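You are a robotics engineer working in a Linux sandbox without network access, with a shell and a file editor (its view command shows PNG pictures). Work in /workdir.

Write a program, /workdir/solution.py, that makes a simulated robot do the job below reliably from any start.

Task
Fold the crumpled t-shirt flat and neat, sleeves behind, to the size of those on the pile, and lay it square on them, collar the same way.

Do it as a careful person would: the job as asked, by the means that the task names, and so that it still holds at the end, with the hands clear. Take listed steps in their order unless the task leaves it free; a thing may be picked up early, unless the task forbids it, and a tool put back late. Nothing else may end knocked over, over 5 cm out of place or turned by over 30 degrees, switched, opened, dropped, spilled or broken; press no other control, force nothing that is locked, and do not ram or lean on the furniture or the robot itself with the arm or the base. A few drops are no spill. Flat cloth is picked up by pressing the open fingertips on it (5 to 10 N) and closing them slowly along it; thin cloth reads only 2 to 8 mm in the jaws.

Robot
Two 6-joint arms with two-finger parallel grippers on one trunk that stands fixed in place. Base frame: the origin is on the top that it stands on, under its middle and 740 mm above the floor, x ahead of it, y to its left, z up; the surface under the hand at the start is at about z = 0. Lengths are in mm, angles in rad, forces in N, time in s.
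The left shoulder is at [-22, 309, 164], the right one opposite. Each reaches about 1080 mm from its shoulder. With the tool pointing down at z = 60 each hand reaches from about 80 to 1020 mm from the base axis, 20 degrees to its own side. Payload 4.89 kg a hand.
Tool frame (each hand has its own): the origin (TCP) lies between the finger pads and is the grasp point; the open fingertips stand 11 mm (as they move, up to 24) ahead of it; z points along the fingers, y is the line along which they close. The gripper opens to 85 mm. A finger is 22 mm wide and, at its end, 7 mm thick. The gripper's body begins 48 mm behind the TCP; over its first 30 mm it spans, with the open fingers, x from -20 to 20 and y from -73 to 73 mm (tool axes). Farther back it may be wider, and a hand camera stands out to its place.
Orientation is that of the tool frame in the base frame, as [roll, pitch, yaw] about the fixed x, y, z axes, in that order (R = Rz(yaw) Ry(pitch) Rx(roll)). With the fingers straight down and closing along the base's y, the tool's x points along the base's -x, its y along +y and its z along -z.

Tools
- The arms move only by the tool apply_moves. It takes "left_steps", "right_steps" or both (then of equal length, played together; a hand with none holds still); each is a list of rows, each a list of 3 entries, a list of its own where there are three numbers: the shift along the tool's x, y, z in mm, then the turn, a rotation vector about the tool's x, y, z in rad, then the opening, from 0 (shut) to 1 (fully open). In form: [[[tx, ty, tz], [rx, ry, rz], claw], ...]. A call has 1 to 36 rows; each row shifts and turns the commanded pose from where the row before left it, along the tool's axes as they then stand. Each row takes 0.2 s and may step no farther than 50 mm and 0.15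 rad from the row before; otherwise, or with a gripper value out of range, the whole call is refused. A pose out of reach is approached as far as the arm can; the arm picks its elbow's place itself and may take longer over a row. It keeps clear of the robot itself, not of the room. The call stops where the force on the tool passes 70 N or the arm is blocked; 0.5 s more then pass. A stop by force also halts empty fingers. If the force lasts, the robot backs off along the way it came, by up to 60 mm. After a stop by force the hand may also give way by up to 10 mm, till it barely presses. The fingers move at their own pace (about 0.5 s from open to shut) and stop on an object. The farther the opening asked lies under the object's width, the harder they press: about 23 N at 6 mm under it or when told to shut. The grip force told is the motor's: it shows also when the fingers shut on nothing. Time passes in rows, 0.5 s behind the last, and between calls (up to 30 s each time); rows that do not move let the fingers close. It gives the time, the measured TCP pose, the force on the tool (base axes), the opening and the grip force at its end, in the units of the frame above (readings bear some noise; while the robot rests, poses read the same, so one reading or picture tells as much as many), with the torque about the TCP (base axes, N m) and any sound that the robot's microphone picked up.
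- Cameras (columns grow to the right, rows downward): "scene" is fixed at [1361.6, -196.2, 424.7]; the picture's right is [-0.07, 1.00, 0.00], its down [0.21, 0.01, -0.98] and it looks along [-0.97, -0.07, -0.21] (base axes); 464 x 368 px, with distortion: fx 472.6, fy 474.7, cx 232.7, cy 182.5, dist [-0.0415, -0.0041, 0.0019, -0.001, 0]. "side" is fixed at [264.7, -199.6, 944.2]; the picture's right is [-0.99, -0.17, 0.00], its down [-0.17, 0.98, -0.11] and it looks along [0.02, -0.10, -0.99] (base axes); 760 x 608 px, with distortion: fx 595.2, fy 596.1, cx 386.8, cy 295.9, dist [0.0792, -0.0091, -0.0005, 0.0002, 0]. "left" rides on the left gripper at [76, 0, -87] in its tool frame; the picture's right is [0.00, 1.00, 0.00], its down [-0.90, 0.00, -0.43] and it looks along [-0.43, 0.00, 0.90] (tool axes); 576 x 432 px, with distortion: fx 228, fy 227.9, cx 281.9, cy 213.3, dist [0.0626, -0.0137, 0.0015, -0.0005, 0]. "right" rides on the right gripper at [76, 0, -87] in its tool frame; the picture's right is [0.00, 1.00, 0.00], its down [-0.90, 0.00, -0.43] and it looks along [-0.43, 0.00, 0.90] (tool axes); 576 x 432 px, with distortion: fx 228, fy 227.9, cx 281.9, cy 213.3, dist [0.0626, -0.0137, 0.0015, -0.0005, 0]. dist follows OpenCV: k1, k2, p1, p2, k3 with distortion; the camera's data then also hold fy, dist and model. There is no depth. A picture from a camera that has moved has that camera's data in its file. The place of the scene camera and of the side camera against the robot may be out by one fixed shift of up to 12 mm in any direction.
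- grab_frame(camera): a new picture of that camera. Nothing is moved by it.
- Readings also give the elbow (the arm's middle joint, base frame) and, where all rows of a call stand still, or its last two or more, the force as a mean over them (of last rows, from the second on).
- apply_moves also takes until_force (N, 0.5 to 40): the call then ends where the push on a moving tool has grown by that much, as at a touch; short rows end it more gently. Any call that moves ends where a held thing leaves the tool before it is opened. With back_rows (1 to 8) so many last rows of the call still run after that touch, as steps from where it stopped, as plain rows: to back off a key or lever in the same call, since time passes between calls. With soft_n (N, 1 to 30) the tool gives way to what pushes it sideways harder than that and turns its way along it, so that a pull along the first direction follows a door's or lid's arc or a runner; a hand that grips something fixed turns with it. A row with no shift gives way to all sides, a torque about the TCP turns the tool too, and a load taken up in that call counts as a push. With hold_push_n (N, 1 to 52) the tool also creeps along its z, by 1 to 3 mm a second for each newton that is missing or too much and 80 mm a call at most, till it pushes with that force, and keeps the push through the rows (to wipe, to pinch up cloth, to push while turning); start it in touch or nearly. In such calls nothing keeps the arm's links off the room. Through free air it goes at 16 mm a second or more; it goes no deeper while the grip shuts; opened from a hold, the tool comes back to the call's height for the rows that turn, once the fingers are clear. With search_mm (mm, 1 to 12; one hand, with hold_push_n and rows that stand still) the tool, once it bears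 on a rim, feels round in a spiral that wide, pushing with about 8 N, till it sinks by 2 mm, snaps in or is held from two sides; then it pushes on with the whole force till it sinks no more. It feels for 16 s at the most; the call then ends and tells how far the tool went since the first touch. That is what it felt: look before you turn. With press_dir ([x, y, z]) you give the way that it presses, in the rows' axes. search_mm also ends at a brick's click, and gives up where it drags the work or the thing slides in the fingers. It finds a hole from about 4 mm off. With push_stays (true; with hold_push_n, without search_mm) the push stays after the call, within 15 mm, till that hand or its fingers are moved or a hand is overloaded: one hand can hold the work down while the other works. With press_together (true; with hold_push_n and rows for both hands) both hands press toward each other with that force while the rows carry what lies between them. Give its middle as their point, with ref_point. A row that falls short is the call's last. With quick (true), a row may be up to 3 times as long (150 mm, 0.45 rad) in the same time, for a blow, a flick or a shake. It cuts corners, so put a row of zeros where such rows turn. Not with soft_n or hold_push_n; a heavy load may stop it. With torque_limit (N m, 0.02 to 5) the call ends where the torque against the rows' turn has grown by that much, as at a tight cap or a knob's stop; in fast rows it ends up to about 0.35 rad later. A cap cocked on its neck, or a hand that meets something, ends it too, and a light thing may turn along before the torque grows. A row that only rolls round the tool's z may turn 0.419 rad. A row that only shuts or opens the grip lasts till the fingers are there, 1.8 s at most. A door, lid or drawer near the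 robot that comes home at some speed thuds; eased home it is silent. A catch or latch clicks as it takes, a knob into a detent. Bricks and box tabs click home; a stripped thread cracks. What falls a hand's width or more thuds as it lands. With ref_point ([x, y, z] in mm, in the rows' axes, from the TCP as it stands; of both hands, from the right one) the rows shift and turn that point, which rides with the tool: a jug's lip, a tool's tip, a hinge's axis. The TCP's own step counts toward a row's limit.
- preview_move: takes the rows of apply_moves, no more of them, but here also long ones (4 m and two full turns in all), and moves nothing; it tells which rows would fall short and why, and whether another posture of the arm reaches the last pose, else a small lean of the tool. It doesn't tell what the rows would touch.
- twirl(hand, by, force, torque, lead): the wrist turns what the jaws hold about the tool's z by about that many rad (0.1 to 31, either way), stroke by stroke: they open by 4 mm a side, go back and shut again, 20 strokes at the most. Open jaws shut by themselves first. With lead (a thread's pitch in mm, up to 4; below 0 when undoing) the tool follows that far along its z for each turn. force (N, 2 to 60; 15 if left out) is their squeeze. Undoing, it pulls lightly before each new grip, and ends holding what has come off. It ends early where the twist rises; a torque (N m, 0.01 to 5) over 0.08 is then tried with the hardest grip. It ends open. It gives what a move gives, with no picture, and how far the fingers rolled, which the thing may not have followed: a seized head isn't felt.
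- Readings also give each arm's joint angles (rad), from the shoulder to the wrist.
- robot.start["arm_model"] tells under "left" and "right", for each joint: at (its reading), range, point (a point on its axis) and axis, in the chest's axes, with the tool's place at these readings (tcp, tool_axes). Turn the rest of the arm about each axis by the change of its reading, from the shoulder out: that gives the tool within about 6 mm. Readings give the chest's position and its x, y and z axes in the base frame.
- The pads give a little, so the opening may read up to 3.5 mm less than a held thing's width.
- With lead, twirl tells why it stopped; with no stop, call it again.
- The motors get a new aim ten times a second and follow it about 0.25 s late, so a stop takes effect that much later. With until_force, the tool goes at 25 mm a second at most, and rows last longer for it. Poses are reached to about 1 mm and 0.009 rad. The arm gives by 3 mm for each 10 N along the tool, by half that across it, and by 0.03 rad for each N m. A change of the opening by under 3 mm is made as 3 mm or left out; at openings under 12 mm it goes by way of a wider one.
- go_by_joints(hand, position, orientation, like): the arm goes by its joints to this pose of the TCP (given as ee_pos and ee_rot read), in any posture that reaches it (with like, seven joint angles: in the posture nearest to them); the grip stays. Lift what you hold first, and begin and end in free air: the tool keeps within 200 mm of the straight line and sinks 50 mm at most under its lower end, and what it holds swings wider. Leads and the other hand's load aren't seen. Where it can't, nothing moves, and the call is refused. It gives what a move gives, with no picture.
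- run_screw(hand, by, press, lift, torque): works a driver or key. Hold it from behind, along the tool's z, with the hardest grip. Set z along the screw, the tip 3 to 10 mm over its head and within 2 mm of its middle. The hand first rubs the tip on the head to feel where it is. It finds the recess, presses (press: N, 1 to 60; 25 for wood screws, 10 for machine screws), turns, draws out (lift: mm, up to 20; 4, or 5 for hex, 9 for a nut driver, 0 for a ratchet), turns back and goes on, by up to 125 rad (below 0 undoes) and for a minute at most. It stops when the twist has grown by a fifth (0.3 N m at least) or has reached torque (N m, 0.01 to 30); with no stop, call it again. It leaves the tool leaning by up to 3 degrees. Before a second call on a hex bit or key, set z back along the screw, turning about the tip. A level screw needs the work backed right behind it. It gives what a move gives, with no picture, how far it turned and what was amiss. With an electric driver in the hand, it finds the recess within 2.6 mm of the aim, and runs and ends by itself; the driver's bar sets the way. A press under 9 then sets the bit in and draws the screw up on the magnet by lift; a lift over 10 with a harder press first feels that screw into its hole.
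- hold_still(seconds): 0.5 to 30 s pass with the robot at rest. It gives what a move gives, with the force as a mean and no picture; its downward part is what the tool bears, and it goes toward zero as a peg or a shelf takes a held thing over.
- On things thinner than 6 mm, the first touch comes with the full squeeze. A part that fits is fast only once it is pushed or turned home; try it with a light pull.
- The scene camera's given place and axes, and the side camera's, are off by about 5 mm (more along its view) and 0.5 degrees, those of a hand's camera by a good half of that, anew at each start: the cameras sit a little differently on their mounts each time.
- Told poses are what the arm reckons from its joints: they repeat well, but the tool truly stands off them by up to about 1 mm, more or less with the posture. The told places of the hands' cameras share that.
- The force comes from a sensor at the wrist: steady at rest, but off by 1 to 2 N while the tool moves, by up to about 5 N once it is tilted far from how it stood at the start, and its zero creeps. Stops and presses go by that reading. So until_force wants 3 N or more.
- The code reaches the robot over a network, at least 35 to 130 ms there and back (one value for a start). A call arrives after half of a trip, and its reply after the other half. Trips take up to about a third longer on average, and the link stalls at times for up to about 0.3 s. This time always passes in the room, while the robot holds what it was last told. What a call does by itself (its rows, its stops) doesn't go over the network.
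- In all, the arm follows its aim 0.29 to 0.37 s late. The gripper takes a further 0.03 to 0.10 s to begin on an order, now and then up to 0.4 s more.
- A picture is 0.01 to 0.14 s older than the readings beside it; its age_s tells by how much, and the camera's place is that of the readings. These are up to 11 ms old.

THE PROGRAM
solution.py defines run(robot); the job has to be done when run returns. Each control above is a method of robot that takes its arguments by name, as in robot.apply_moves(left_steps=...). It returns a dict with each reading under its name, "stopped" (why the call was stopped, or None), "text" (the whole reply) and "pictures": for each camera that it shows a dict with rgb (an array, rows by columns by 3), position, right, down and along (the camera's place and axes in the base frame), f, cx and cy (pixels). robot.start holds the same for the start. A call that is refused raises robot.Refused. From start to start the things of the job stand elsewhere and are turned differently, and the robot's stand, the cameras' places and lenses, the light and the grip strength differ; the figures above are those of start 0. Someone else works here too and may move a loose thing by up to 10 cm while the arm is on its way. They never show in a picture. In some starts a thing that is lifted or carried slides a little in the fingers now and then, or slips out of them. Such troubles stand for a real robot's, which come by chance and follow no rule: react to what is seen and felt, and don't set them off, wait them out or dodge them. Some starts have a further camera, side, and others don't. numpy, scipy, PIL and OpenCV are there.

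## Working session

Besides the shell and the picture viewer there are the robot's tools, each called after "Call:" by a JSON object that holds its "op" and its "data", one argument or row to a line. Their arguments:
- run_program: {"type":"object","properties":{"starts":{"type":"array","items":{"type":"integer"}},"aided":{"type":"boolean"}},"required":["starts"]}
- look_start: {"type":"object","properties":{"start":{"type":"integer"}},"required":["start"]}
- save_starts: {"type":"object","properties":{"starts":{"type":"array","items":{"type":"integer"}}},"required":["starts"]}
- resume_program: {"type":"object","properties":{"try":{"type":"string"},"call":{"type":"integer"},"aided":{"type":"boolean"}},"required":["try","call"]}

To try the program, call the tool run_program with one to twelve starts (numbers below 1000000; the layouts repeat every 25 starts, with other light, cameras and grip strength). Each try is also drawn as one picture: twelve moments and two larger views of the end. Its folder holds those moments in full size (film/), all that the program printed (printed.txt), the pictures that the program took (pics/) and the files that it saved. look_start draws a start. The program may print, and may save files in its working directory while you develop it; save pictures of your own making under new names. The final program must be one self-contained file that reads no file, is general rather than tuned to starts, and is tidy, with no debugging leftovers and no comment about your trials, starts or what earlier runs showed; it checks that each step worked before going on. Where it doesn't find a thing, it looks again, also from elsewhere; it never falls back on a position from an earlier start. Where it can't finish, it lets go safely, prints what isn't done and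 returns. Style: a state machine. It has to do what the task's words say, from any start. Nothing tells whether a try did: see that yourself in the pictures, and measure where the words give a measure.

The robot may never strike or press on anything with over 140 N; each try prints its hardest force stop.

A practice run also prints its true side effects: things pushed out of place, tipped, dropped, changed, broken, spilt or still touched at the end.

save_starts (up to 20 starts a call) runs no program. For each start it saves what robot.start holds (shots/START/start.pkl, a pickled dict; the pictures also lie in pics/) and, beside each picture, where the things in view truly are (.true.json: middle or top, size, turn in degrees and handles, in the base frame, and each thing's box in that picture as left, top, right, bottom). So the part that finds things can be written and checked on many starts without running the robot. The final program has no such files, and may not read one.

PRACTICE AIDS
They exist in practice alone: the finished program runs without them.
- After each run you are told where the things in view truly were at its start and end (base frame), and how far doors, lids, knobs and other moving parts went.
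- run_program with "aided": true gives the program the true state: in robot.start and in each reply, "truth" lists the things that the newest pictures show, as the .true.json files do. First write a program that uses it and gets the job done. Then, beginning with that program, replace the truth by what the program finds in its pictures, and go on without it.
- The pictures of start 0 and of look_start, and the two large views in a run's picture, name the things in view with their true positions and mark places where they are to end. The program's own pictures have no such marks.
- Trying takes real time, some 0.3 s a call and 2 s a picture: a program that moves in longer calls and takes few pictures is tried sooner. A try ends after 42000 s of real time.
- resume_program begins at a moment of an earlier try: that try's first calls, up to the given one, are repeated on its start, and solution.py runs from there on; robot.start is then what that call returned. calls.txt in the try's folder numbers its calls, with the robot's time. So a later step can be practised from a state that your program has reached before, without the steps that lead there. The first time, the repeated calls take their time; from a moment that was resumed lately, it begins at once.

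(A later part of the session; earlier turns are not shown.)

```bash
cd /workdir; wc -l src/*.py; cat src/core.py
```

```text
    59 src/base0.py
   362 src/core.py
   361 src/core_023.py
   298 src/core_old.py
   107 src/dev.py
    16 src/e1.py
    25 src/e10.py
    47 src/e11.py
    49 src/e12.py
    34 src/e2.py
    18 src/e3.py
   104 src/e4.py
    22 src/e5.py
    25 src/e6.py
    24 src/e7.py
    35 src/e8.py
    23 src/e9.py
   545 src/job.py
   532 src/job_023.py
   476 src/job_N1.py
   444 src/job_P.py
   439 src/job_P2.py
   465 src/job_T.py
   471 src/job_V1.py
   461 src/job_X.py
   482 src/job_Y.py
   497 src/job_Z.py
    11 src/main.py
   361 src/see.py
   328 src/see_023.py
   299 src/see_N1.py
   253 src/see_V1.py
   298 src/see_Y.py
   281 src/see_Z.py
  1205 src/solution_019.py
  1375 src/solution_023.py
  1424 src/solution_024.py
 12256 total
import math
from collections import namedtuple
from contextlib import suppress

import cv2
import numpy as np
from scipy.spatial.transform import Rotation

HANDS = ("left", "right")
QUARTER = math.pi / 2
UP = np.array([0.0, 0.0, 1.0])


# ---------------------------------------------------------------- geometry

def unit(v):
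    v = np.asarray(v, float)
    return v / max(np.linalg.norm(v), 1e-9)


def dist(a, b):
    return float(np.linalg.norm(np.asarray(a, float)[:2] - np.asarray(b, float)[:2]))


def heading(v):
    return math.atan2(v[1], v[0])


def direction(angle):
    return np.array([math.cos(angle), math.sin(angle)])


def wrap(angle, period=2 * math.pi):
    return (angle + period / 2) % period - period / 2


def tool_axes(pose):
    """A pose is x, y, z, yaw and the lean (x, y) of the fingers out of straight down."""
    lean = Rotation.from_rotvec([pose[5], -pose[4], 0.0])
    return (lean * Rotation.from_euler("z", pose[3])).as_matrix() @ np.diag([-1.0, 1.0, -1.0])


def pose_of(position, axes, near_yaw):
    z = axes[:, 2]
    lean = unit(z[:2]) * math.acos(np.clip(-z[2], -1, 1))
    upright = Rotation.from_rotvec([-lean[1], lean[0], 0.0]).as_matrix() @ axes
    yaw = near_yaw + wrap(heading(-upright[:, 0]) - near_yaw)
    return np.r_[position, yaw, lean]


def clearance(limbs, others):
    """The smallest gap between two sets of capsules."""
    (a, ra), (b, rb) = ((np.concatenate([np.linspace(p, q, 9) for p, q, _ in group]),
                         np.repeat([radius for _, _, radius in group], 9)) for group in (limbs, others))
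    return float((np.linalg.norm(a[:, None] - b, axis=2) - ra[:, None] - rb).min())


# ---------------------------------------------------------------- the robot

class Stopped(Exception):
    """A move ended early: the cloth slipped out, or an arm met something."""


class Arm:
    """The build of one arm, its readings, and the pose and opening that it was last told."""
    UPPER, FORE, LINK, OFFSET, WRIST, FINGER = 425.0, 392.0, 100.0, 133.0, 242.0, 26.0
    NEAREST, SPAN, BACK = 280.0, 790.0, -160.0
    LEANS = np.array([(x, y) for x in range(-36, 37) for y in range(-36, 37) if math.hypot(x, y) <= 36]) * 0.04

    def __init__(self, name, start):
        self.name = name
        self.base = np.array(start["arm_model"][name]["point"][0]) + start["chest position"]
        self.side = np.sign(self.base[1])
        self.opening, self.holding = 1.0, False
        self.read(start)
        self.pose = pose_of(self.position, self.turn, 0.0)

    def read(self, reply):
        self.position = np.array(reply[self.name + "_ee_pos"], float)
        self.turn = Rotation.from_euler("xyz", reply[self.name + "_ee_rot"]).as_matrix()
        self.force = np.array(reply[self.name + "_contact_force"], float)
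        self.width = reply[self.name + "_width"]

    def plane(self, wrist):
        """The heading of the arm's plane, and how far along it a wrist place lies."""
        x, y = wrist[..., 0] - self.base[0], wrist[..., 1] - self.base[1]
        radius = np.maximum(np.hypot(x, y), self.OFFSET + 1)
        return np.arctan2(y, x) + self.side * np.arcsin(self.OFFSET / radius), np.sqrt(radius ** 2 - self.OFFSET ** 2)

    def rise(self, far, high):
        """The upper arm's slope that brings the forearm's end so far out and up."""
        span = np.hypot(far, high)
        bend = (self.UPPER ** 2 + span ** 2 - self.FORE ** 2) / (2 * self.UPPER * span)
        return np.arctan2(high, far) + np.arccos(np.clip(bend, -1, 1))

    def limbs(self, pose=None):
        """The arm as capsules (end, end, radius), as it stands or at a pose."""
        tcp, (x, y, z) = (self.position, self.turn.T) if pose is None else (pose[:3], tool_axes(pose).T)
        base, wrist = self.base, tcp - self.WRIST * z
        ahead = np.r_[direction(self.plane(wrist)[0]), 0]
        out = self.side * np.cross(ahead, UP)
        link = self.side * unit(np.cross(out, z))
        knee = wrist - self.OFFSET * out - self.LINK * link
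        rise = self.rise((knee - base) @ ahead, knee[2] - base[2])
        elbow = base + self.UPPER * (math.cos(rise) * ahead + math.sin(rise) * UP)
        return [(base * [1, 1, 0], base + 20 * UP, 78), (base, base + 163 * out, 68),
                (base + 138 * out, elbow + 138 * out, 60), (elbow + 163 * out, elbow + 7 * out, 68),
                (elbow + 7 * out, knee + 7 * out, 50), (knee - 13 * out, knee + self.OFFSET * out, 52),
                (wrist - 120 * link, wrist, 52), (wrist - 25 * z, tcp - 90 * z, 52),
                (tcp - 90 * z + 76 * x, tcp - 90 * z, 30), (tcp - 60 * z - 45 * y, tcp - 60 * z + 45 * y, 32),
                (tcp - 60 * z, tcp + 10 * z, 15 + self.width / 2)]

    def reaches(self, place, leans, slack=0.0):
        """For each lean of the tool, whether the arm gets to the place clear of its own base."""
        angle = np.maximum(np.linalg.norm(leans, axis=-1), 1e-6)
        z = np.stack([leans[..., 0] * np.sin(angle) / angle, leans[..., 1] * np.sin(angle) / angle, -np.cos(angle)], -1)
        wrist = np.asarray(place, float) - self.WRIST * z
        plane, far = self.plane(wrist)
        ahead = z[..., 0] * np.cos(plane) + z[..., 1] * np.sin(plane)
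        outward = np.arctan2(ahead, -z[..., 2])
        knee = far - self.LINK * np.cos(outward), wrist[..., 2] - self.base[2] - self.LINK * np.sin(outward)
        elbow = self.base[0] + self.UPPER * np.cos(self.rise(*knee)) * np.cos(plane) + np.minimum(163 * self.side * np.sin(plane), -25)
        nearest = self.NEAREST - np.interp(place[2], [300, 600], [0, 90])
        return ((np.hypot(far, self.OFFSET) > nearest - slack) & (np.hypot(*knee) < self.SPAN + slack)
                & (elbow > self.BACK - slack) & (np.hypot(ahead, z[..., 2]) > 0.45))

    def lean_for(self, place, along=None, prefer=(0.0, 0.0), slack=0.0):
        """The lean nearest to the preferred one, best along a given line, that reaches a place."""
        prefer = np.asarray(prefer, float)
        if self.reaches(place, prefer, slack):
            return prefer
        leans = self.LEANS[self.reaches(place, self.LEANS, slack)]
        if not len(leans):
            return unit(np.asarray(place[:2]) - self.base[:2]) * 1.2
        cost = np.linalg.norm(leans - prefer, axis=1)
        if along is not None:
            cost += 2.5 * np.abs((leans - prefer) @ [-along[1], along[0]])
        return leans[np.argmin(cost)]

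    def at(self, place, yaw=None, along=None, prefer=(0.0, 0.0)):
        return np.r_[place, self.pose[3] if yaw is None else yaw, self.lean_for(place, along, prefer)]

    def tips_at(self, place, yaw, along=None, prefer=(0.0, 0.0)):
        """The pose that puts the shut fingertips at a place."""
        pose = self.at(place + self.FINGER * UP, yaw, along, prefer)
        pose[:3] = place - self.FINGER * tool_axes(pose)[:, 2]
        return pose

    @property
    def tips(self):
        return self.position + self.FINGER * self.turn[:, 2]

    def can_roll(self, pose):
        return abs(self.plane(pose[:3] - self.WRIST * tool_axes(pose)[:, 2])[0] - pose[3]) < 2.85

    def way(self, begin, end, count):
        """Evenly spaced poses from one to another, leaning where the straight way is out of reach."""
        poses = np.linspace(begin, end, count + 1)
        knots = np.linspace(begin, end, 7)
        if not all(self.reaches(knot[:3], knot[4:], 15.0) for knot in knots[1:-1]):
            for knot in knots[1:-1]:
                knot[4:] = self.lean_for(knot[:3], prefer=knot[4:], slack=5.0)
            for axis in (4, 5):
                poses[:, axis] = np.interp(np.linspace(0, 6, count + 1), range(7), knots[:, axis])
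        return poses


class Rig:
    """Both arms: straight moves, the fingers and the hands' cameras."""

    def __init__(self, robot):
        self.robot, self.time = robot, 0.0
        self.arm = {hand: Arm(hand, robot.start) for hand in HANDS}

    def __getitem__(self, hand):
        return self.arm[hand]

    def play(self, rows, **options):
        """Runs one call; returns why it failed, if it did."""
        holders = [arm for arm in self.arm.values() if arm.holding and arm.opening == 0]
        reply = self.robot.apply_moves(**{hand + "_steps": r for hand, r in rows.items()}, **options)
        self.time = reply["time"]
        for arm in self.arm.values():
            arm.read(reply)
            arm.holding = arm.opening == 0 and arm.width > 1.15
        return reply["stopped"] or (None if all(arm.holding for arm in holders) else "the cloth slipped out")

    def resync(self, hands, always=False):
        for hand in hands:
            arm = self.arm[hand]
            if Rotation.from_matrix(arm.turn.T @ tool_axes(arm.pose)).magnitude() > 0.06:
                arm.pose = pose_of(arm.position, arm.turn, arm.pose[3])
            elif always or np.linalg.norm(arm.position - arm.pose[:3]) > 9:
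                arm.pose = np.r_[arm.position, arm.pose[3:]]

    def tracks(self, paths, paces):
        """The poses of each row, the hands keeping step from one pose of their paths to the next."""
        track = {hand: [self.arm[hand].pose] for hand in paths}
        most = 0.27 if max(paces) > 50 else 0.12
        for k, pace in enumerate(paces):
            ends = {hand: np.asarray(path[min(k, len(path) - 1)], float) for hand, path in paths.items()}
            least = max(np.linalg.norm((end - track[hand][-1])[:3]) / pace for hand, end in ends.items())
            for count in range(max(math.ceil(least), 1), 99):
                legs = {hand: self.arm[hand].way(track[hand][-1], end, count) for hand, end in ends.items()}
                steps = np.concatenate([np.diff(leg, axis=0) for leg in legs.values()])
                if np.hypot(steps[:, 3], np.linalg.norm(steps[:, 4:], axis=1)).max() < most:
                    break
            for hand, leg in legs.items():
                track[hand] += list(leg[1:])
        return track

    def room(self, paths):
        """The least gap between the two arms on their way through these poses."""
        track = self.tracks(paths, [60.0] * max(len(path) for path in paths.values()))
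        count = len(next(iter(track.values())))
        limbs = [[arm.limbs(pose) for pose in track[hand][1:]] if hand in track else [arm.limbs()] * (count - 1)
                 for hand, arm in self.arm.items()]
        return min(map(clearance, *limbs))

    def move(self, paths, pace=48.0, opening=None, **options):
        """Moves the hands together through their poses, at so many mm a row."""
        paces = np.broadcast_to(pace, max(len(path) for path in paths.values()))
        track, rows = self.tracks(paths, paces), {}
        for hand, poses in track.items():
            if opening is not None:
                self.arm[hand].opening = opening
            axes = [tool_axes(pose) for pose in poses]
            rows[hand] = [[(axes[i].T @ (poses[i + 1] - poses[i])[:3]).tolist(),
                           Rotation.from_matrix(axes[i].T @ axes[i + 1]).as_rotvec().tolist(), self.arm[hand].opening]
                          for i in range(len(poses) - 1)]
        if max(paces) > 50:
            options["quick"] = True
        for first in range(0, len(next(iter(rows.values()))), 36):
            stopped = self.play({hand: r[first:first + 36] for hand, r in rows.items()}, **options)
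            for hand in paths:
                arm, poses = self.arm[hand], track[hand][first:first + 37]
                arm.pose = min(poses, key=lambda p: np.linalg.norm(p[:3] - arm.position)) if stopped else poses[-1]
            self.resync(paths, always=bool(stopped))
            if stopped:
                raise Stopped(stopped)

    def fingers(self, hands, openings, **options):
        for hand in hands:
            self.arm[hand].opening = openings[-1]
        rows = [[[0, 0, 0], [0, 0, 0], float(opening)] for opening in openings]
        self.play({hand: rows for hand in hands}, **options)
        self.resync(hands, always=bool(options))

    def picture(self, camera):
        return View(self.robot.grab_frame(camera=camera)["pictures"][camera], camera, self.arm)


# ---------------------------------------------------------------- pictures

class View:
    """One picture of a hand's camera, with what of it is hidden by the robot."""

    def __init__(self, picture, camera, arms):
        self.rgb = np.asarray(picture["rgb"])
        self.place = np.array(picture["position"], float)
        self.axes = np.array([picture[k] for k in ("right", "down", "along")], float)
        self.focal = np.array([picture["f"], picture.get("fy", picture["f"])], float)
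        self.centre = np.array([picture["cx"], picture["cy"]], float)
        self.lens = list(picture.get("dist", [0.0] * 5))
        self.clear = np.ones(self.rgb.shape[:2], np.uint8)
        for hand, arm in arms.items():
            self.hide(arm.limbs()[:5] if hand == camera else arm.limbs())
        tips = arms[camera].position + 27 * arms[camera].turn[:, 2] + 14 * arms[camera].turn[:, 0]
        self.clear[int(self.project(tips)[1]):] = 0

    def hide(self, limbs):
        circle = np.array([direction(a) for a in np.linspace(0, 2 * math.pi, 12, endpoint=False)])
        for a, b, radius in limbs:
            for ball in np.linspace(a, b, int(np.linalg.norm(b - a) / 25) + 2):
                ray = ball - self.place
                far = np.linalg.norm(ray)
                if far < 1.1 * radius:
                    continue
                side = unit(np.cross(ray, self.axes[0] + 0.01))
                ring = ball + circle @ [side, np.cross(unit(ray), side)] * radius / math.sqrt(1 - (radius / far) ** 2)
                u, v, ok = self.project(ring)
                if ok.sum() >= 3:
                    cv2.fillConvexPoly(self.clear, cv2.convexHull(np.c_[u, v][ok].astype(np.int32)), 0)

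    def project(self, points):
        local = (np.asarray(points, np.float32) - self.place.astype(np.float32)) @ self.axes.T.astype(np.float32)
        depth = np.maximum(local[..., 2], 1.0)
        x, y = local[..., 0] / depth, local[..., 1] / depth
        r2 = np.minimum(x * x + y * y, 4.0)
        k1, k2, p1, p2, k3 = self.lens
        gain = 1 + r2 * (k1 + r2 * (k2 + r2 * k3))
        u = (x * gain + 2 * p1 * x * y + p2 * (r2 + 2 * x * x)) * float(self.focal[0]) + float(self.centre[0])
        v = (y * gain + 2 * p2 * x * y + p1 * (r2 + 2 * y * y)) * float(self.focal[1]) + float(self.centre[1])
        return u, v, (local[..., 2] > 1) & (x * x + y * y < 36)


class Plan:
    """Pictures laid together as seen from straight above, at one height; colours are relative to the table's."""
    LOW, HIGH, CELL, WORK = np.array([-100.0, -1020.0]), (800.0, 620.0), 2.0, 530.0

    def __init__(self, views, z=4.0):
        xs, ys = (np.arange(a, b, self.CELL, dtype=np.float32) for a, b in zip(self.LOW, self.HIGH))
        grid = np.stack(np.broadcast_arrays(xs[:, None], ys[None, :], np.float32(z)), -1)
        self.xy = grid[..., :2]
        best = np.zeros(grid.shape[:2], np.float32)
        self.colour = np.zeros(grid.shape, np.float32)
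        for view in views:
            u, v, ok = view.project(grid)
            u, v = np.where(ok, u, -9).astype(np.float32), v.astype(np.float32)
            seen = cv2.remap(view.clear, u, v, cv2.INTER_NEAREST) > 0
            seen &= (u > 2) & (v > 2) & (u < view.rgb.shape[1] - 3) & (v < view.rgb.shape[0] - 3)
            near = seen & (grid[..., 0] < self.WORK)
            if near.sum() < 500:
                continue
            colour = cv2.remap(cv2.GaussianBlur(view.rgb.astype(np.float32), (0, 0), 0.6) + 6, u, v, cv2.INTER_LINEAR)
            samples = colour[near][::7]
            colour /= np.median(samples[samples.sum(1) >= np.percentile(samples.sum(1), 75)], axis=0)
            ray = grid - view.place.astype(np.float32)
            worth = seen * np.abs(ray[..., 2]) * 1e6 / np.einsum("ijk,ijk->ij", ray, ray) ** 1.5
            better = worth > best
            best[better], self.colour[better] = worth[better], colour[better]
        self.seen = best > 0
        self.tint = np.log((self.colour[..., 2] + 1e-3) / (self.colour[..., 0] + 1e-3))
        self.blue = cv2.morphologyEx((self.tint > 0.5).astype(np.uint8), cv2.MORPH_OPEN, disc(1))

    def places(self, pixels):
        return self.LOW + np.asarray(pixels, float).reshape(-1, 2)[:, ::-1] * self.CELL

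    def pixels(self, places):
        return np.round((np.asarray(places, float).reshape(-1, 2) - self.LOW)[:, ::-1] / self.CELL).astype(np.int32)

    def sample(self, image, places):
        columns, rows = np.clip(self.pixels(places), 0, np.array(image.shape[1::-1]) - 1).T
        return image[rows, columns]

    def front_edge(self):
        """How far ahead the table ends: where the ground darkens most, in the median over its width."""
        light, ground = self.colour[..., 1], self.seen & (cv2.dilate(self.blue, disc(4)) == 0) & (self.xy[..., 0] > 300)
        fall = np.where(ground[:-6] & ground[6:], light[:-6] - light[6:], 0)
        columns = fall.max(0) > 0.15
        return float(np.median(self.xy[fall.argmax(0)[columns] + 3, 0, 0])) if columns.any() else math.inf


def disc(radius):
    return cv2.getStructuringElement(cv2.MORPH_ELLIPSE, (2 * radius + 1, 2 * radius + 1))


def signed_distance(inside):
    """The distance to a mask's border in cells, below zero within it."""
    within, without = (cv2.distanceTransform(m.astype(np.uint8), cv2.DIST_L2, 5) for m in (inside > 0, inside == 0))
    return np.where(inside > 0, 0.5 - within, without - 0.5).astype(np.float32)


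def patches(mask, least):
    """The mask's connected parts with their holes filled, the largest first."""
    contours = cv2.findContours(mask.astype(np.uint8), cv2.RETR_EXTERNAL, cv2.CHAIN_APPROX_NONE)[0]
    contours = sorted((c for c in contours if cv2.contourArea(c) * Plan.CELL ** 2 > least), key=cv2.contourArea)
    return [cv2.fillPoly(np.zeros(mask.shape, np.uint8), [c], 1) for c in contours[::-1]]


def rim(mask):
    return max(cv2.findContours(mask, cv2.RETR_EXTERNAL, cv2.CHAIN_APPROX_NONE)[0], key=len)[:, 0]
```

```bash
cd /workdir; cat src/see.py
```

```text
class Outline:
    """A t-shirt's outline, flat or folded down to a size: u across from the middle, v down from the collar's tips."""
    LENGTH, HALF, NECK, SLEEVE = 660.0, 236.0, np.array([0.0, 17.0]), np.array([365.0, 185.0])
    SIDE = np.array([NECK, (45, 12), (78, 0), (93, 18), (206, 68), SLEEVE, (277, 307), (HALF, 283), (HALF, LENGTH)])
    CELL, LOW = 4.0, np.array([-1000.0, -700.0])
    AROUND = np.stack(np.meshgrid(*[[0, -1, 1]] * 3), -1).reshape(-1, 3) * [1 / 280, 1, 1]

    def __init__(self, width=None, length=LENGTH):
        side = self.SIDE if width is None else np.r_[self.SIDE[:4], [(width / 2, self.top(width / 2)), (width / 2, length)]]
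        self.corners = np.r_[side, side[:0:-1] * [-1, 1]]
        inside = np.zeros((2000, 2000), np.uint8)
        cv2.fillPoly(inside, [np.round(self.corners - self.LOW).astype(np.int32)], 1)
        self.field = np.ascontiguousarray(signed_distance(inside)[::int(self.CELL), ::int(self.CELL)])

    def outside(self, u, v):
        """How far points lie outside the outline; below zero within it."""
        column, row = (((np.atleast_2d(w) - low) / self.CELL).astype(np.float32) for w, low in zip((u, v), self.LOW))
        return cv2.remap(self.field, column, row, cv2.INTER_LINEAR, borderMode=cv2.BORDER_REPLICATE)

    @classmethod
    def top(cls, u):
        return float(np.interp(abs(u), cls.SIDE[:6, 0], cls.SIDE[:6, 1]))

    @staticmethod
    def material(poses, spots):
        """The (u, v) of spots; a pose is the shirt's turn and the (u, v) of the spots' origin."""
        turn, u, v = (np.reshape(poses, (-1, 3))[:, k, None].astype(np.float32) for k in range(3))
        a, b = np.asarray(spots, np.float32).reshape(-1, 2).T
        return u + b * np.cos(turn) + a * np.sin(turn), v + b * np.sin(turn) - a * np.cos(turn)

    @staticmethod
    def spots(pose, points):
        du, dv = (np.reshape(points, (-1, 2)) - pose[1:]).T
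        return np.c_[du * math.sin(pose[0]) - dv * math.cos(pose[0]), du * math.cos(pose[0]) + dv * math.sin(pose[0])]

    def settle(self, pose, spots, weights, stiffness=0.0, steps=(8, 6, 4, 3, 2, 1, 1)):
        """The pose near a given one that best lays the outline on spots of a border."""
        first = pose
        for step in steps:
            tries = pose + self.AROUND * step
            costs = np.minimum(np.abs(self.outside(*self.material(tries, spots))), 10 + 2 * step) @ weights
            pose = tries[np.argmin(costs / weights.sum() + stiffness * np.abs(tries - first) @ [280, 1, 1])]
        return pose


class Frame:
    """Axes on the table: a along a line, b to its right."""

    def __init__(self, origin, along):
        self.origin, self.along = np.asarray(origin, float), unit(along)
        self.across, self.stretch = self.along[::-1] * [1, -1], 1.0

    def local(self, places):
        return (np.reshape(places, (-1, 2)) - self.origin) @ np.array([self.along / self.stretch, self.across]).T

    def world(self, spots):
        return self.origin + np.reshape(spots, (-1, 2)) @ np.array([self.along * self.stretch, self.across])


class Sight:
    """What one look shows of the loose shirt: where it lies, and where the table is bare."""

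    def __init__(self, plan, cloth, known):
        self.plan, self.cloth = plan, cloth
        self.bare = known & (1 - cloth)
        self.gap = signed_distance(cloth) * plan.CELL
        self.middle = plan.xy[cloth > 0].mean(0)
        self.rim = plan.places(rim(cloth))
        self.border = self.rim[plan.sample(cv2.erode(known | cloth, disc(3)), self.rim) > 0]

    def depth(self, places):
        return -self.plan.sample(self.gap, places)

    def inward(self, place, depth):
        """The nearest place that lies so deep within the cloth, and the way in."""
        deep = self.plan.xy[self.gap <= -min(depth, -self.gap.min())]
        grip = deep[np.argmin(np.linalg.norm(deep - place, axis=1))].astype(float)
        cloth = self.plan.xy[self.cloth > 0]
        return grip, heading(cloth[np.linalg.norm(cloth - grip, axis=1) < 90].mean(0) - place)

    def shows_print(self, places):
        """Whether the print on the chest is seen; places maps (u, v) to the table."""
        chest = cv2.fillConvexPoly(np.zeros_like(self.cloth), self.plan.pixels(places([(-130, 120), (130, 120), (130, 260), (-130, 260)])), 1)
        return ((chest > 0) & (self.gap < -8) & (self.plan.tint < 0.5) & self.plan.seen).sum() * self.plan.CELL ** 2 > 100


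FLAT = Outline()
Grip = namedtuple("Grip", "point place ridge cost")


class Lay:
    """The outline fitted to a shirt that lies folded over once, along the line that it was held by."""
    MIRROR, STRETCHES = np.array([[1, 1], [1, -1]]), (0.97, 0.985, 1.0, 1.015, 1.03, 1.045)

    def __init__(self, sight, held):
        """held are the places where the hands let go."""
        self.sight = sight
        self.crease = self.find_crease(held)
        sparse = np.zeros(sight.cloth.shape, bool)
        sparse[::18, ::18] = True
        groups = [sight.border[::max(1, len(sight.border) // 130)], sight.plan.xy[sparse & (sight.gap < -12)],
                  sight.plan.xy[sparse & (sight.bare > 0) & (sight.gap > 12) & (sight.gap < 170)]]
        groups = [spots[spots[:, 1] > 18] for spots in map(self.crease.local, groups)]
        self.kind = np.concatenate([np.full(len(spots), k) for k, spots in enumerate(groups)])
        self.spots = np.concatenate(groups)
        self.held = self.crease.local(held) * [1, 0]
        nearest = np.linalg.norm(self.spots[:, None] - self.held, axis=2).min(1)
        weights = np.interp(nearest, [60, 200], [0.3, 1.0]) * np.array([1.0, 0.5, 0.5])[self.kind]
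        self.weights = (weights / max(weights[self.kind == 0].sum(), 1)).astype(np.float32)
        self.halves, self.misfit = self.search() if len(groups[0]) > 20 else (np.zeros((2, 3)), 9.0)
        self.collar = None
        collar, support = self.fitted(Outline.NECK, range(-60, 61, 15), 0.0)
        if support > 0.65:
            self.collar = collar
        self.right_side = self.find_right_side()

    def find_crease(self, held):
        crease = Frame(np.mean(held, axis=0), np.subtract(*held))
        for band in (70, 25, 10):
            a, b = crease.local(self.sight.border).T
            on = (np.abs(a) < dist(*held) / 2 - 50) & (np.abs(b) < band)
            if on.sum() > 30:
                slope, offset = np.polyfit(a[on], b[on], 1)
                crease = Frame(crease.origin + offset * crease.across, crease.along + slope * crease.across)
        return crease

    def misfits(self, halves, stretch, cap, step=1):
        """How badly each pair of poses, for the half as it lies and the half folded over, explains the sight."""
        spots, kind = self.spots[::step] / [stretch, 1], self.kind[::step]
        out = np.minimum(*(FLAT.outside(*FLAT.material(halves[:, k], spots * self.MIRROR[k])) for k in (0, 1)))
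        wrong = np.maximum(out * (kind != 2), -out * (kind != 1))
        loose = np.clip(FLAT.outside(*FLAT.material(halves.mean(1), self.held)) - 30, 0, 100).sum(1)
        apart = np.abs(halves[:, 0] - halves[:, 1]) @ [280, 1, 1]
        return np.minimum(wrong, cap) @ self.weights[::step] * step / cap + loose / 400 + apart / 1000 + abs(stretch - 1) / 2

    def refine(self, halves, stretch, rounds):
        moves = np.concatenate([Outline.AROUND[:, None] * np.array(which)[:, None] for which in ((1, 1), (1, 0), (0, 1))])
        for step, cap, keep in rounds:
            tries = halves[:keep, None] + moves * step
            costs = self.misfits(tries.reshape(-1, 2, 3), stretch, cap).reshape(len(tries), -1)
            halves = tries[range(len(tries)), costs.argmin(1)][np.argsort(costs.min(1))]
        return float(costs.min()), stretch, halves

    def search(self):
        """Tries all poses coarsely, then refines the best with the shirt a little longer or shorter."""
        grid = np.meshgrid(np.radians(np.arange(-180, 180, 6)), np.arange(0, 250, 25), np.arange(50, 660, 25))
        halves = np.stack(grid, -1).reshape(-1, 1, 3).repeat(2, axis=1)
        halves = halves[np.argsort(self.misfits(halves, 1.0, 45, 2))]
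        halves = self.refine(halves, 1.0, ((14, 40, 120), (12, 35, 100), (10, 30, 70), (8, 30, 50)))[2]
        rounds = ((12, 25, 24), (8, 25, 16), (8, 25, 10), (6, 25, 8), (4, 25, 5), (4, 25, 3), (2, 25, 2), (2, 25, 1), (1, 25, 1))
        misfit, self.crease.stretch, halves = min(self.refine(halves, stretch, rounds) for stretch in self.STRETCHES)
        self.held[:, 0] /= self.crease.stretch
        return halves[0], misfit

    def half_of(self, point):
        return int(sum(FLAT.spots(pose, point)[0, 1] for pose in self.halves) < 0)

    def on_half(self, half, pose, points):
        return self.crease.world(FLAT.spots(pose, points) * self.MIRROR[half])

    def place(self, point, pose=None):
        half = self.half_of(point)
        return self.on_half(half, self.halves[half] if pose is None else pose, point)[0]

    def fitted(self, point, shifts=(0,), stiffness=0.06):
        """The pose by the border round one point alone, and how much of that border bears it out."""
        half = self.half_of(point)
        pose = self.collar if self.collar is not None and half == self.half_of(Outline.NECK) else self.halves[half]
        centre = FLAT.spots(pose, point)[0]
        spots = self.crease.local(self.sight.border)
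        spots = spots[spots[:, 1] > 18] * self.MIRROR[half] - centre
        if len(spots) == 0:
            return pose, 0.0
        weights = np.exp(-(np.sum(spots ** 2, axis=1) / 140 ** 2) ** 2) + 1e-6
        poses = [FLAT.settle(np.r_[pose[0], point] + [0, shift, 0], spots, weights, stiffness) for shift in shifts]
        off = np.abs(FLAT.outside(*FLAT.material(poses, spots)))
        best = np.argmin(np.minimum(off, 12) @ weights)
        return np.r_[poses[best][0], np.ravel(FLAT.material(poses[best], -centre))], (off[best] < 7) @ weights * Plan.CELL / 250

    def clear(self, place, half):
        """How far a place on one half lies outside the other."""
        return FLAT.outside(*FLAT.material(self.halves[1 - half], self.crease.local(place) * self.MIRROR[1 - half]))[0, 0]

    def exposure(self, place, half):
        """The same, with the other half fitted to the border near that place."""
        spot = self.crease.local(place) * self.MIRROR[1 - half]
        point = np.ravel(FLAT.material(self.halves[1 - half], spot))
        return FLAT.outside(*FLAT.material(self.fitted(point, stiffness=0.02)[0], spot))[0, 0]

    def point_at(self, place):
        """The (u, v) that a pinch at a place would hold: midway between the halves, where it catches both."""
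        spot = self.crease.local(place)
        points = np.array([np.ravel(FLAT.material(pose, spot * mirror)) for pose, mirror in zip(self.halves, self.MIRROR)])
        outside = FLAT.outside(*points.T)[0]
        return points[outside <= max(outside.min(), 0)].mean(0)

    def end_grips(self):
        """Pinches by the two ends of the crease."""
        a, b = self.crease.local(self.sight.rim).T
        for way in (1, -1):
            for band in (20, 55, 85):
                place = self.sight.inward(self.sight.rim[np.argmax(way * a - 999 * (np.abs(b - band) > 20))], 20)[0]
                yield Grip(self.point_at(place), place, heading(self.crease.along), 20 + 0.15 * band)

    def grip(self, point, ridge, margin):
        """A pinch at a point of the shirt that raises a ridge along some (u, v), if the other half lies a margin away."""
        pose, support = self.fitted(point)
        place, half = self.place(point, pose), self.half_of(point)
        clear = self.clear(place, half)
        if self.crease.local(place)[0, 1] < 40 or clear < margin or support < 0.35 or self.sight.depth(place)[0] < 4:
            return None
        return Grip(np.array(point, float), place, self.way(point, ridge), 60 * max(0.0, 0.7 - support) + 1.2 * max(0.0, 26 - clear))

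    def top_grips(self):
        """Pinches along the shoulders and the sleeves."""
        return filter(None, (self.grip((side * u, Outline.top(u) + depth), (1, 0.4 * side), 16)
                             for side in (1, -1) for depth in (23, 48) for u in (175, 205, 230, 260, 300, 330)))

    def tip_grips(self):
        """Pinches on the sleeves' tips, where they stick out."""
        for side in (1, -1):
            point, outward = Outline.SLEEVE * [side, 1], np.array([side, -0.15])
            half, rim = self.half_of(point), self.sight.rim
            guess, within = self.on_half(half, self.fitted(point)[0], [point, point - outward])
            near = rim[np.linalg.norm(rim - guess, axis=1) < 60]
            if len(near) == 0 or self.crease.local(guess)[0, 1] < 110:
                continue
            for depth in (18, 15, 12):
                place = self.sight.inward(near[np.argmax(near @ (guess - within))], depth)[0]
                if self.exposure(place, half) > 15:
                    yield Grip(point - 1.4 * depth * outward, place, self.way(point, outward), 2.0 * (18 - depth))

    def find_right_side(self):
        """The sign of u on the wearer's right; 0 if the place of the print may be covered."""
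        neck, below, aside = self.chest([(0, 0), (0, 1), (1, 0)])
        if_front = np.sign(np.linalg.det([neck - below, aside - neck]))
        if self.sight.shows_print(self.chest):
            return if_front
        half = self.half_of(Outline.NECK)
        return -if_front * all(self.clear(place, half) > 0 for place in self.chest([(-60, 190), (60, 190)]))

    def way(self, point, step):
        """The heading of a step in (u, v) from a point."""
        half = self.half_of(point)
        return heading(np.subtract(*self.on_half(half, self.halves[half], [step, (0, 0)])))

    def chest(self, points):
        """Where points of the half with the collar lie."""
        half = self.half_of(Outline.NECK)
        return self.on_half(half, self.halves[half] if self.collar is None else self.collar, points)


def median(values, otherwise):
    return float(np.median(values)) if len(values) else otherwise


def sides(sight, frame, first, last):
    """Where the cloth's two sides lie across some axes, over a stretch along them; nan for a side that is not seen."""
    a, b = frame.local(sight.border).T
    return np.array([median(b[(a > first) & (a < last) & (way * b > 100)], math.nan) for way in (1, -1)])


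def slant(sight, frame, first, last):
    """The mean slope of those sides against the axes."""
    a, b = frame.local(sight.border).T
    seen = [(a > first) & (a < last) & (way * b > 150) for way in (1, -1)]
    return median([np.polyfit(a[on], b[on], 1)[0] for on in seen if on.sum() > 60], 0.0)


class End:
    """A straight end of the shirt's body, the hem or a fold: axes with a from its middle into the cloth."""
    SLACK = 40.0

    def __init__(self, sight, into, depth):
        """into is roughly the way into the cloth, depth how far in its sides lie open."""
        def outermost(frame):
            a = frame.local(sight.border)[:, 0]
            return a < a.min() + 14

        frame = max((Frame(sight.middle, direction(into + turn)) for turn in np.arange(-0.5, 0.5, 0.01)), key=lambda f: outermost(f).sum())
        on = outermost(frame)
        for _ in range(3 if on.sum() > 40 else 0):
            a, b = frame.local(sight.border).T
            slope, offset = np.polyfit(b[on], a[on], 1)
            frame = Frame(frame.origin + offset * frame.along, frame.along - slope * frame.across)
            on = np.abs(frame.local(sight.border)[:, 0]) < 7
        self.straight = on.sum() * Plan.CELL
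        plus, minus = sides(sight, frame, 15, depth)
        self.width = plus - minus
        self.frame = Frame(frame.origin + np.nan_to_num((plus + minus) / 2) * frame.across, frame.along)

    def is_whole(self):
        return abs(self.width - 2 * Outline.HALF) < self.SLACK and self.straight > 220


class Doubled:
    """The shirt folded across once, the chest on top: its fold, and the chest's pose by the shoulders' outline."""

    def __init__(self, sight, length):
        self.fold = End(sight, 0.0, 55)
        spots = self.fold.frame.local(sight.border)
        spots = spots[(spots[:, 0] > length - 110) & (np.abs(spots[:, 1]) < 185)]
        self.pose, self.misfit = np.array([0.0, 0.0, length]), math.inf
        if len(spots) > 50:
            self.pose = FLAT.settle(self.pose, spots, np.ones(len(spots)), steps=(10, 8, 6, 6, 4, 3, 2, 2, 1, 1, 1))
            self.misfit = float(np.minimum(np.abs(FLAT.outside(*FLAT.material(self.pose, spots))), 30).mean())
        self.skew, self.aside, self.length = self.pose

    def places(self, points):
        return self.fold.frame.world(FLAT.spots(self.pose, points))

    def is_square(self, length):
        return (self.fold.is_whole() and self.fold.straight > 300 and self.misfit < 6 and -13 < self.length - length < 17
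                and abs(self.skew) < 0.07 and abs(self.aside) < 20)


class Packet:
    """A folded shirt's silhouette: its size, and axes with a from the collar's tips to the far end."""

    def __init__(self, sight):
        middle, lengths, angle = cv2.minAreaRect(sight.rim.astype(np.float32))
        ways = [direction(math.radians(angle) + k * QUARTER) for k in range(int(lengths[0] < lengths[1]), 4, 2)]
        border = sight.border if len(sight.border) > 50 else sight.rim
        self.misfit, self.frame, self.width, self.length = min((self.fit(border, middle, way) for way in ways), key=lambda f: f[0])

    def beyond(self, places):
        """How far places lie outside the packet's rectangle."""
        half = np.array([self.length, self.width]) / 2
        return (np.abs(self.frame.local(places) - half * [1, 0]) - half).max(1)

    def print_in(self, plan):
        """Where on the packet's axes the chest's print shows; nan if it does not."""
        a, b = self.frame.local(plan.xy[plan.seen & (plan.tint < 0.5)]).T
        on = (np.abs(a - self.length / 2) < 100) & (np.abs(b) < self.width / 2 - 12)
        return np.array([median(a[on], math.nan), median(b[on], math.nan)])

    @property
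    def middle(self):
        return self.frame.world([self.length / 2, 0])[0]

    @staticmethod
    def fit(border, middle, way):
        frame = Frame(middle, way)
        for _ in range(2):
            a, b = frame.local(border).T
            sides = [(side * b > 0.3 * np.ptp(b)) & (a > a.min() + 70) & (a < a.max() - 25) for side in (1, -1)]
            if min(on.sum() for on in sides) < 12:
                return math.inf, frame, 0.0, 0.0
            lines = [np.polyfit(a[on], b[on], 1) for on in sides]
            slope, offset = np.mean(lines, axis=0)
            frame = Frame(frame.origin + offset * frame.across, frame.along + slope * frame.across)
        width = float(lines[0][1] - lines[1][1])
        a, b = frame.local(border).T
        top = (a < a.min() + 70) & (np.abs(b) < width / 2 - 15)
        shoulders = median(a[top] - [Outline.top(u) for u in b[top]], a.min())
        length = median(a[(a > a.max() - 50) & (np.abs(b) < width / 2 - 25)], a.max()) - shoulders
        frame = Frame(frame.origin + shoulders * frame.along, frame.along)
        a, b = frame.local(border).T
        return float(np.abs(Outline(width, length).outside(b, a)).mean()), frame, width, length
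```

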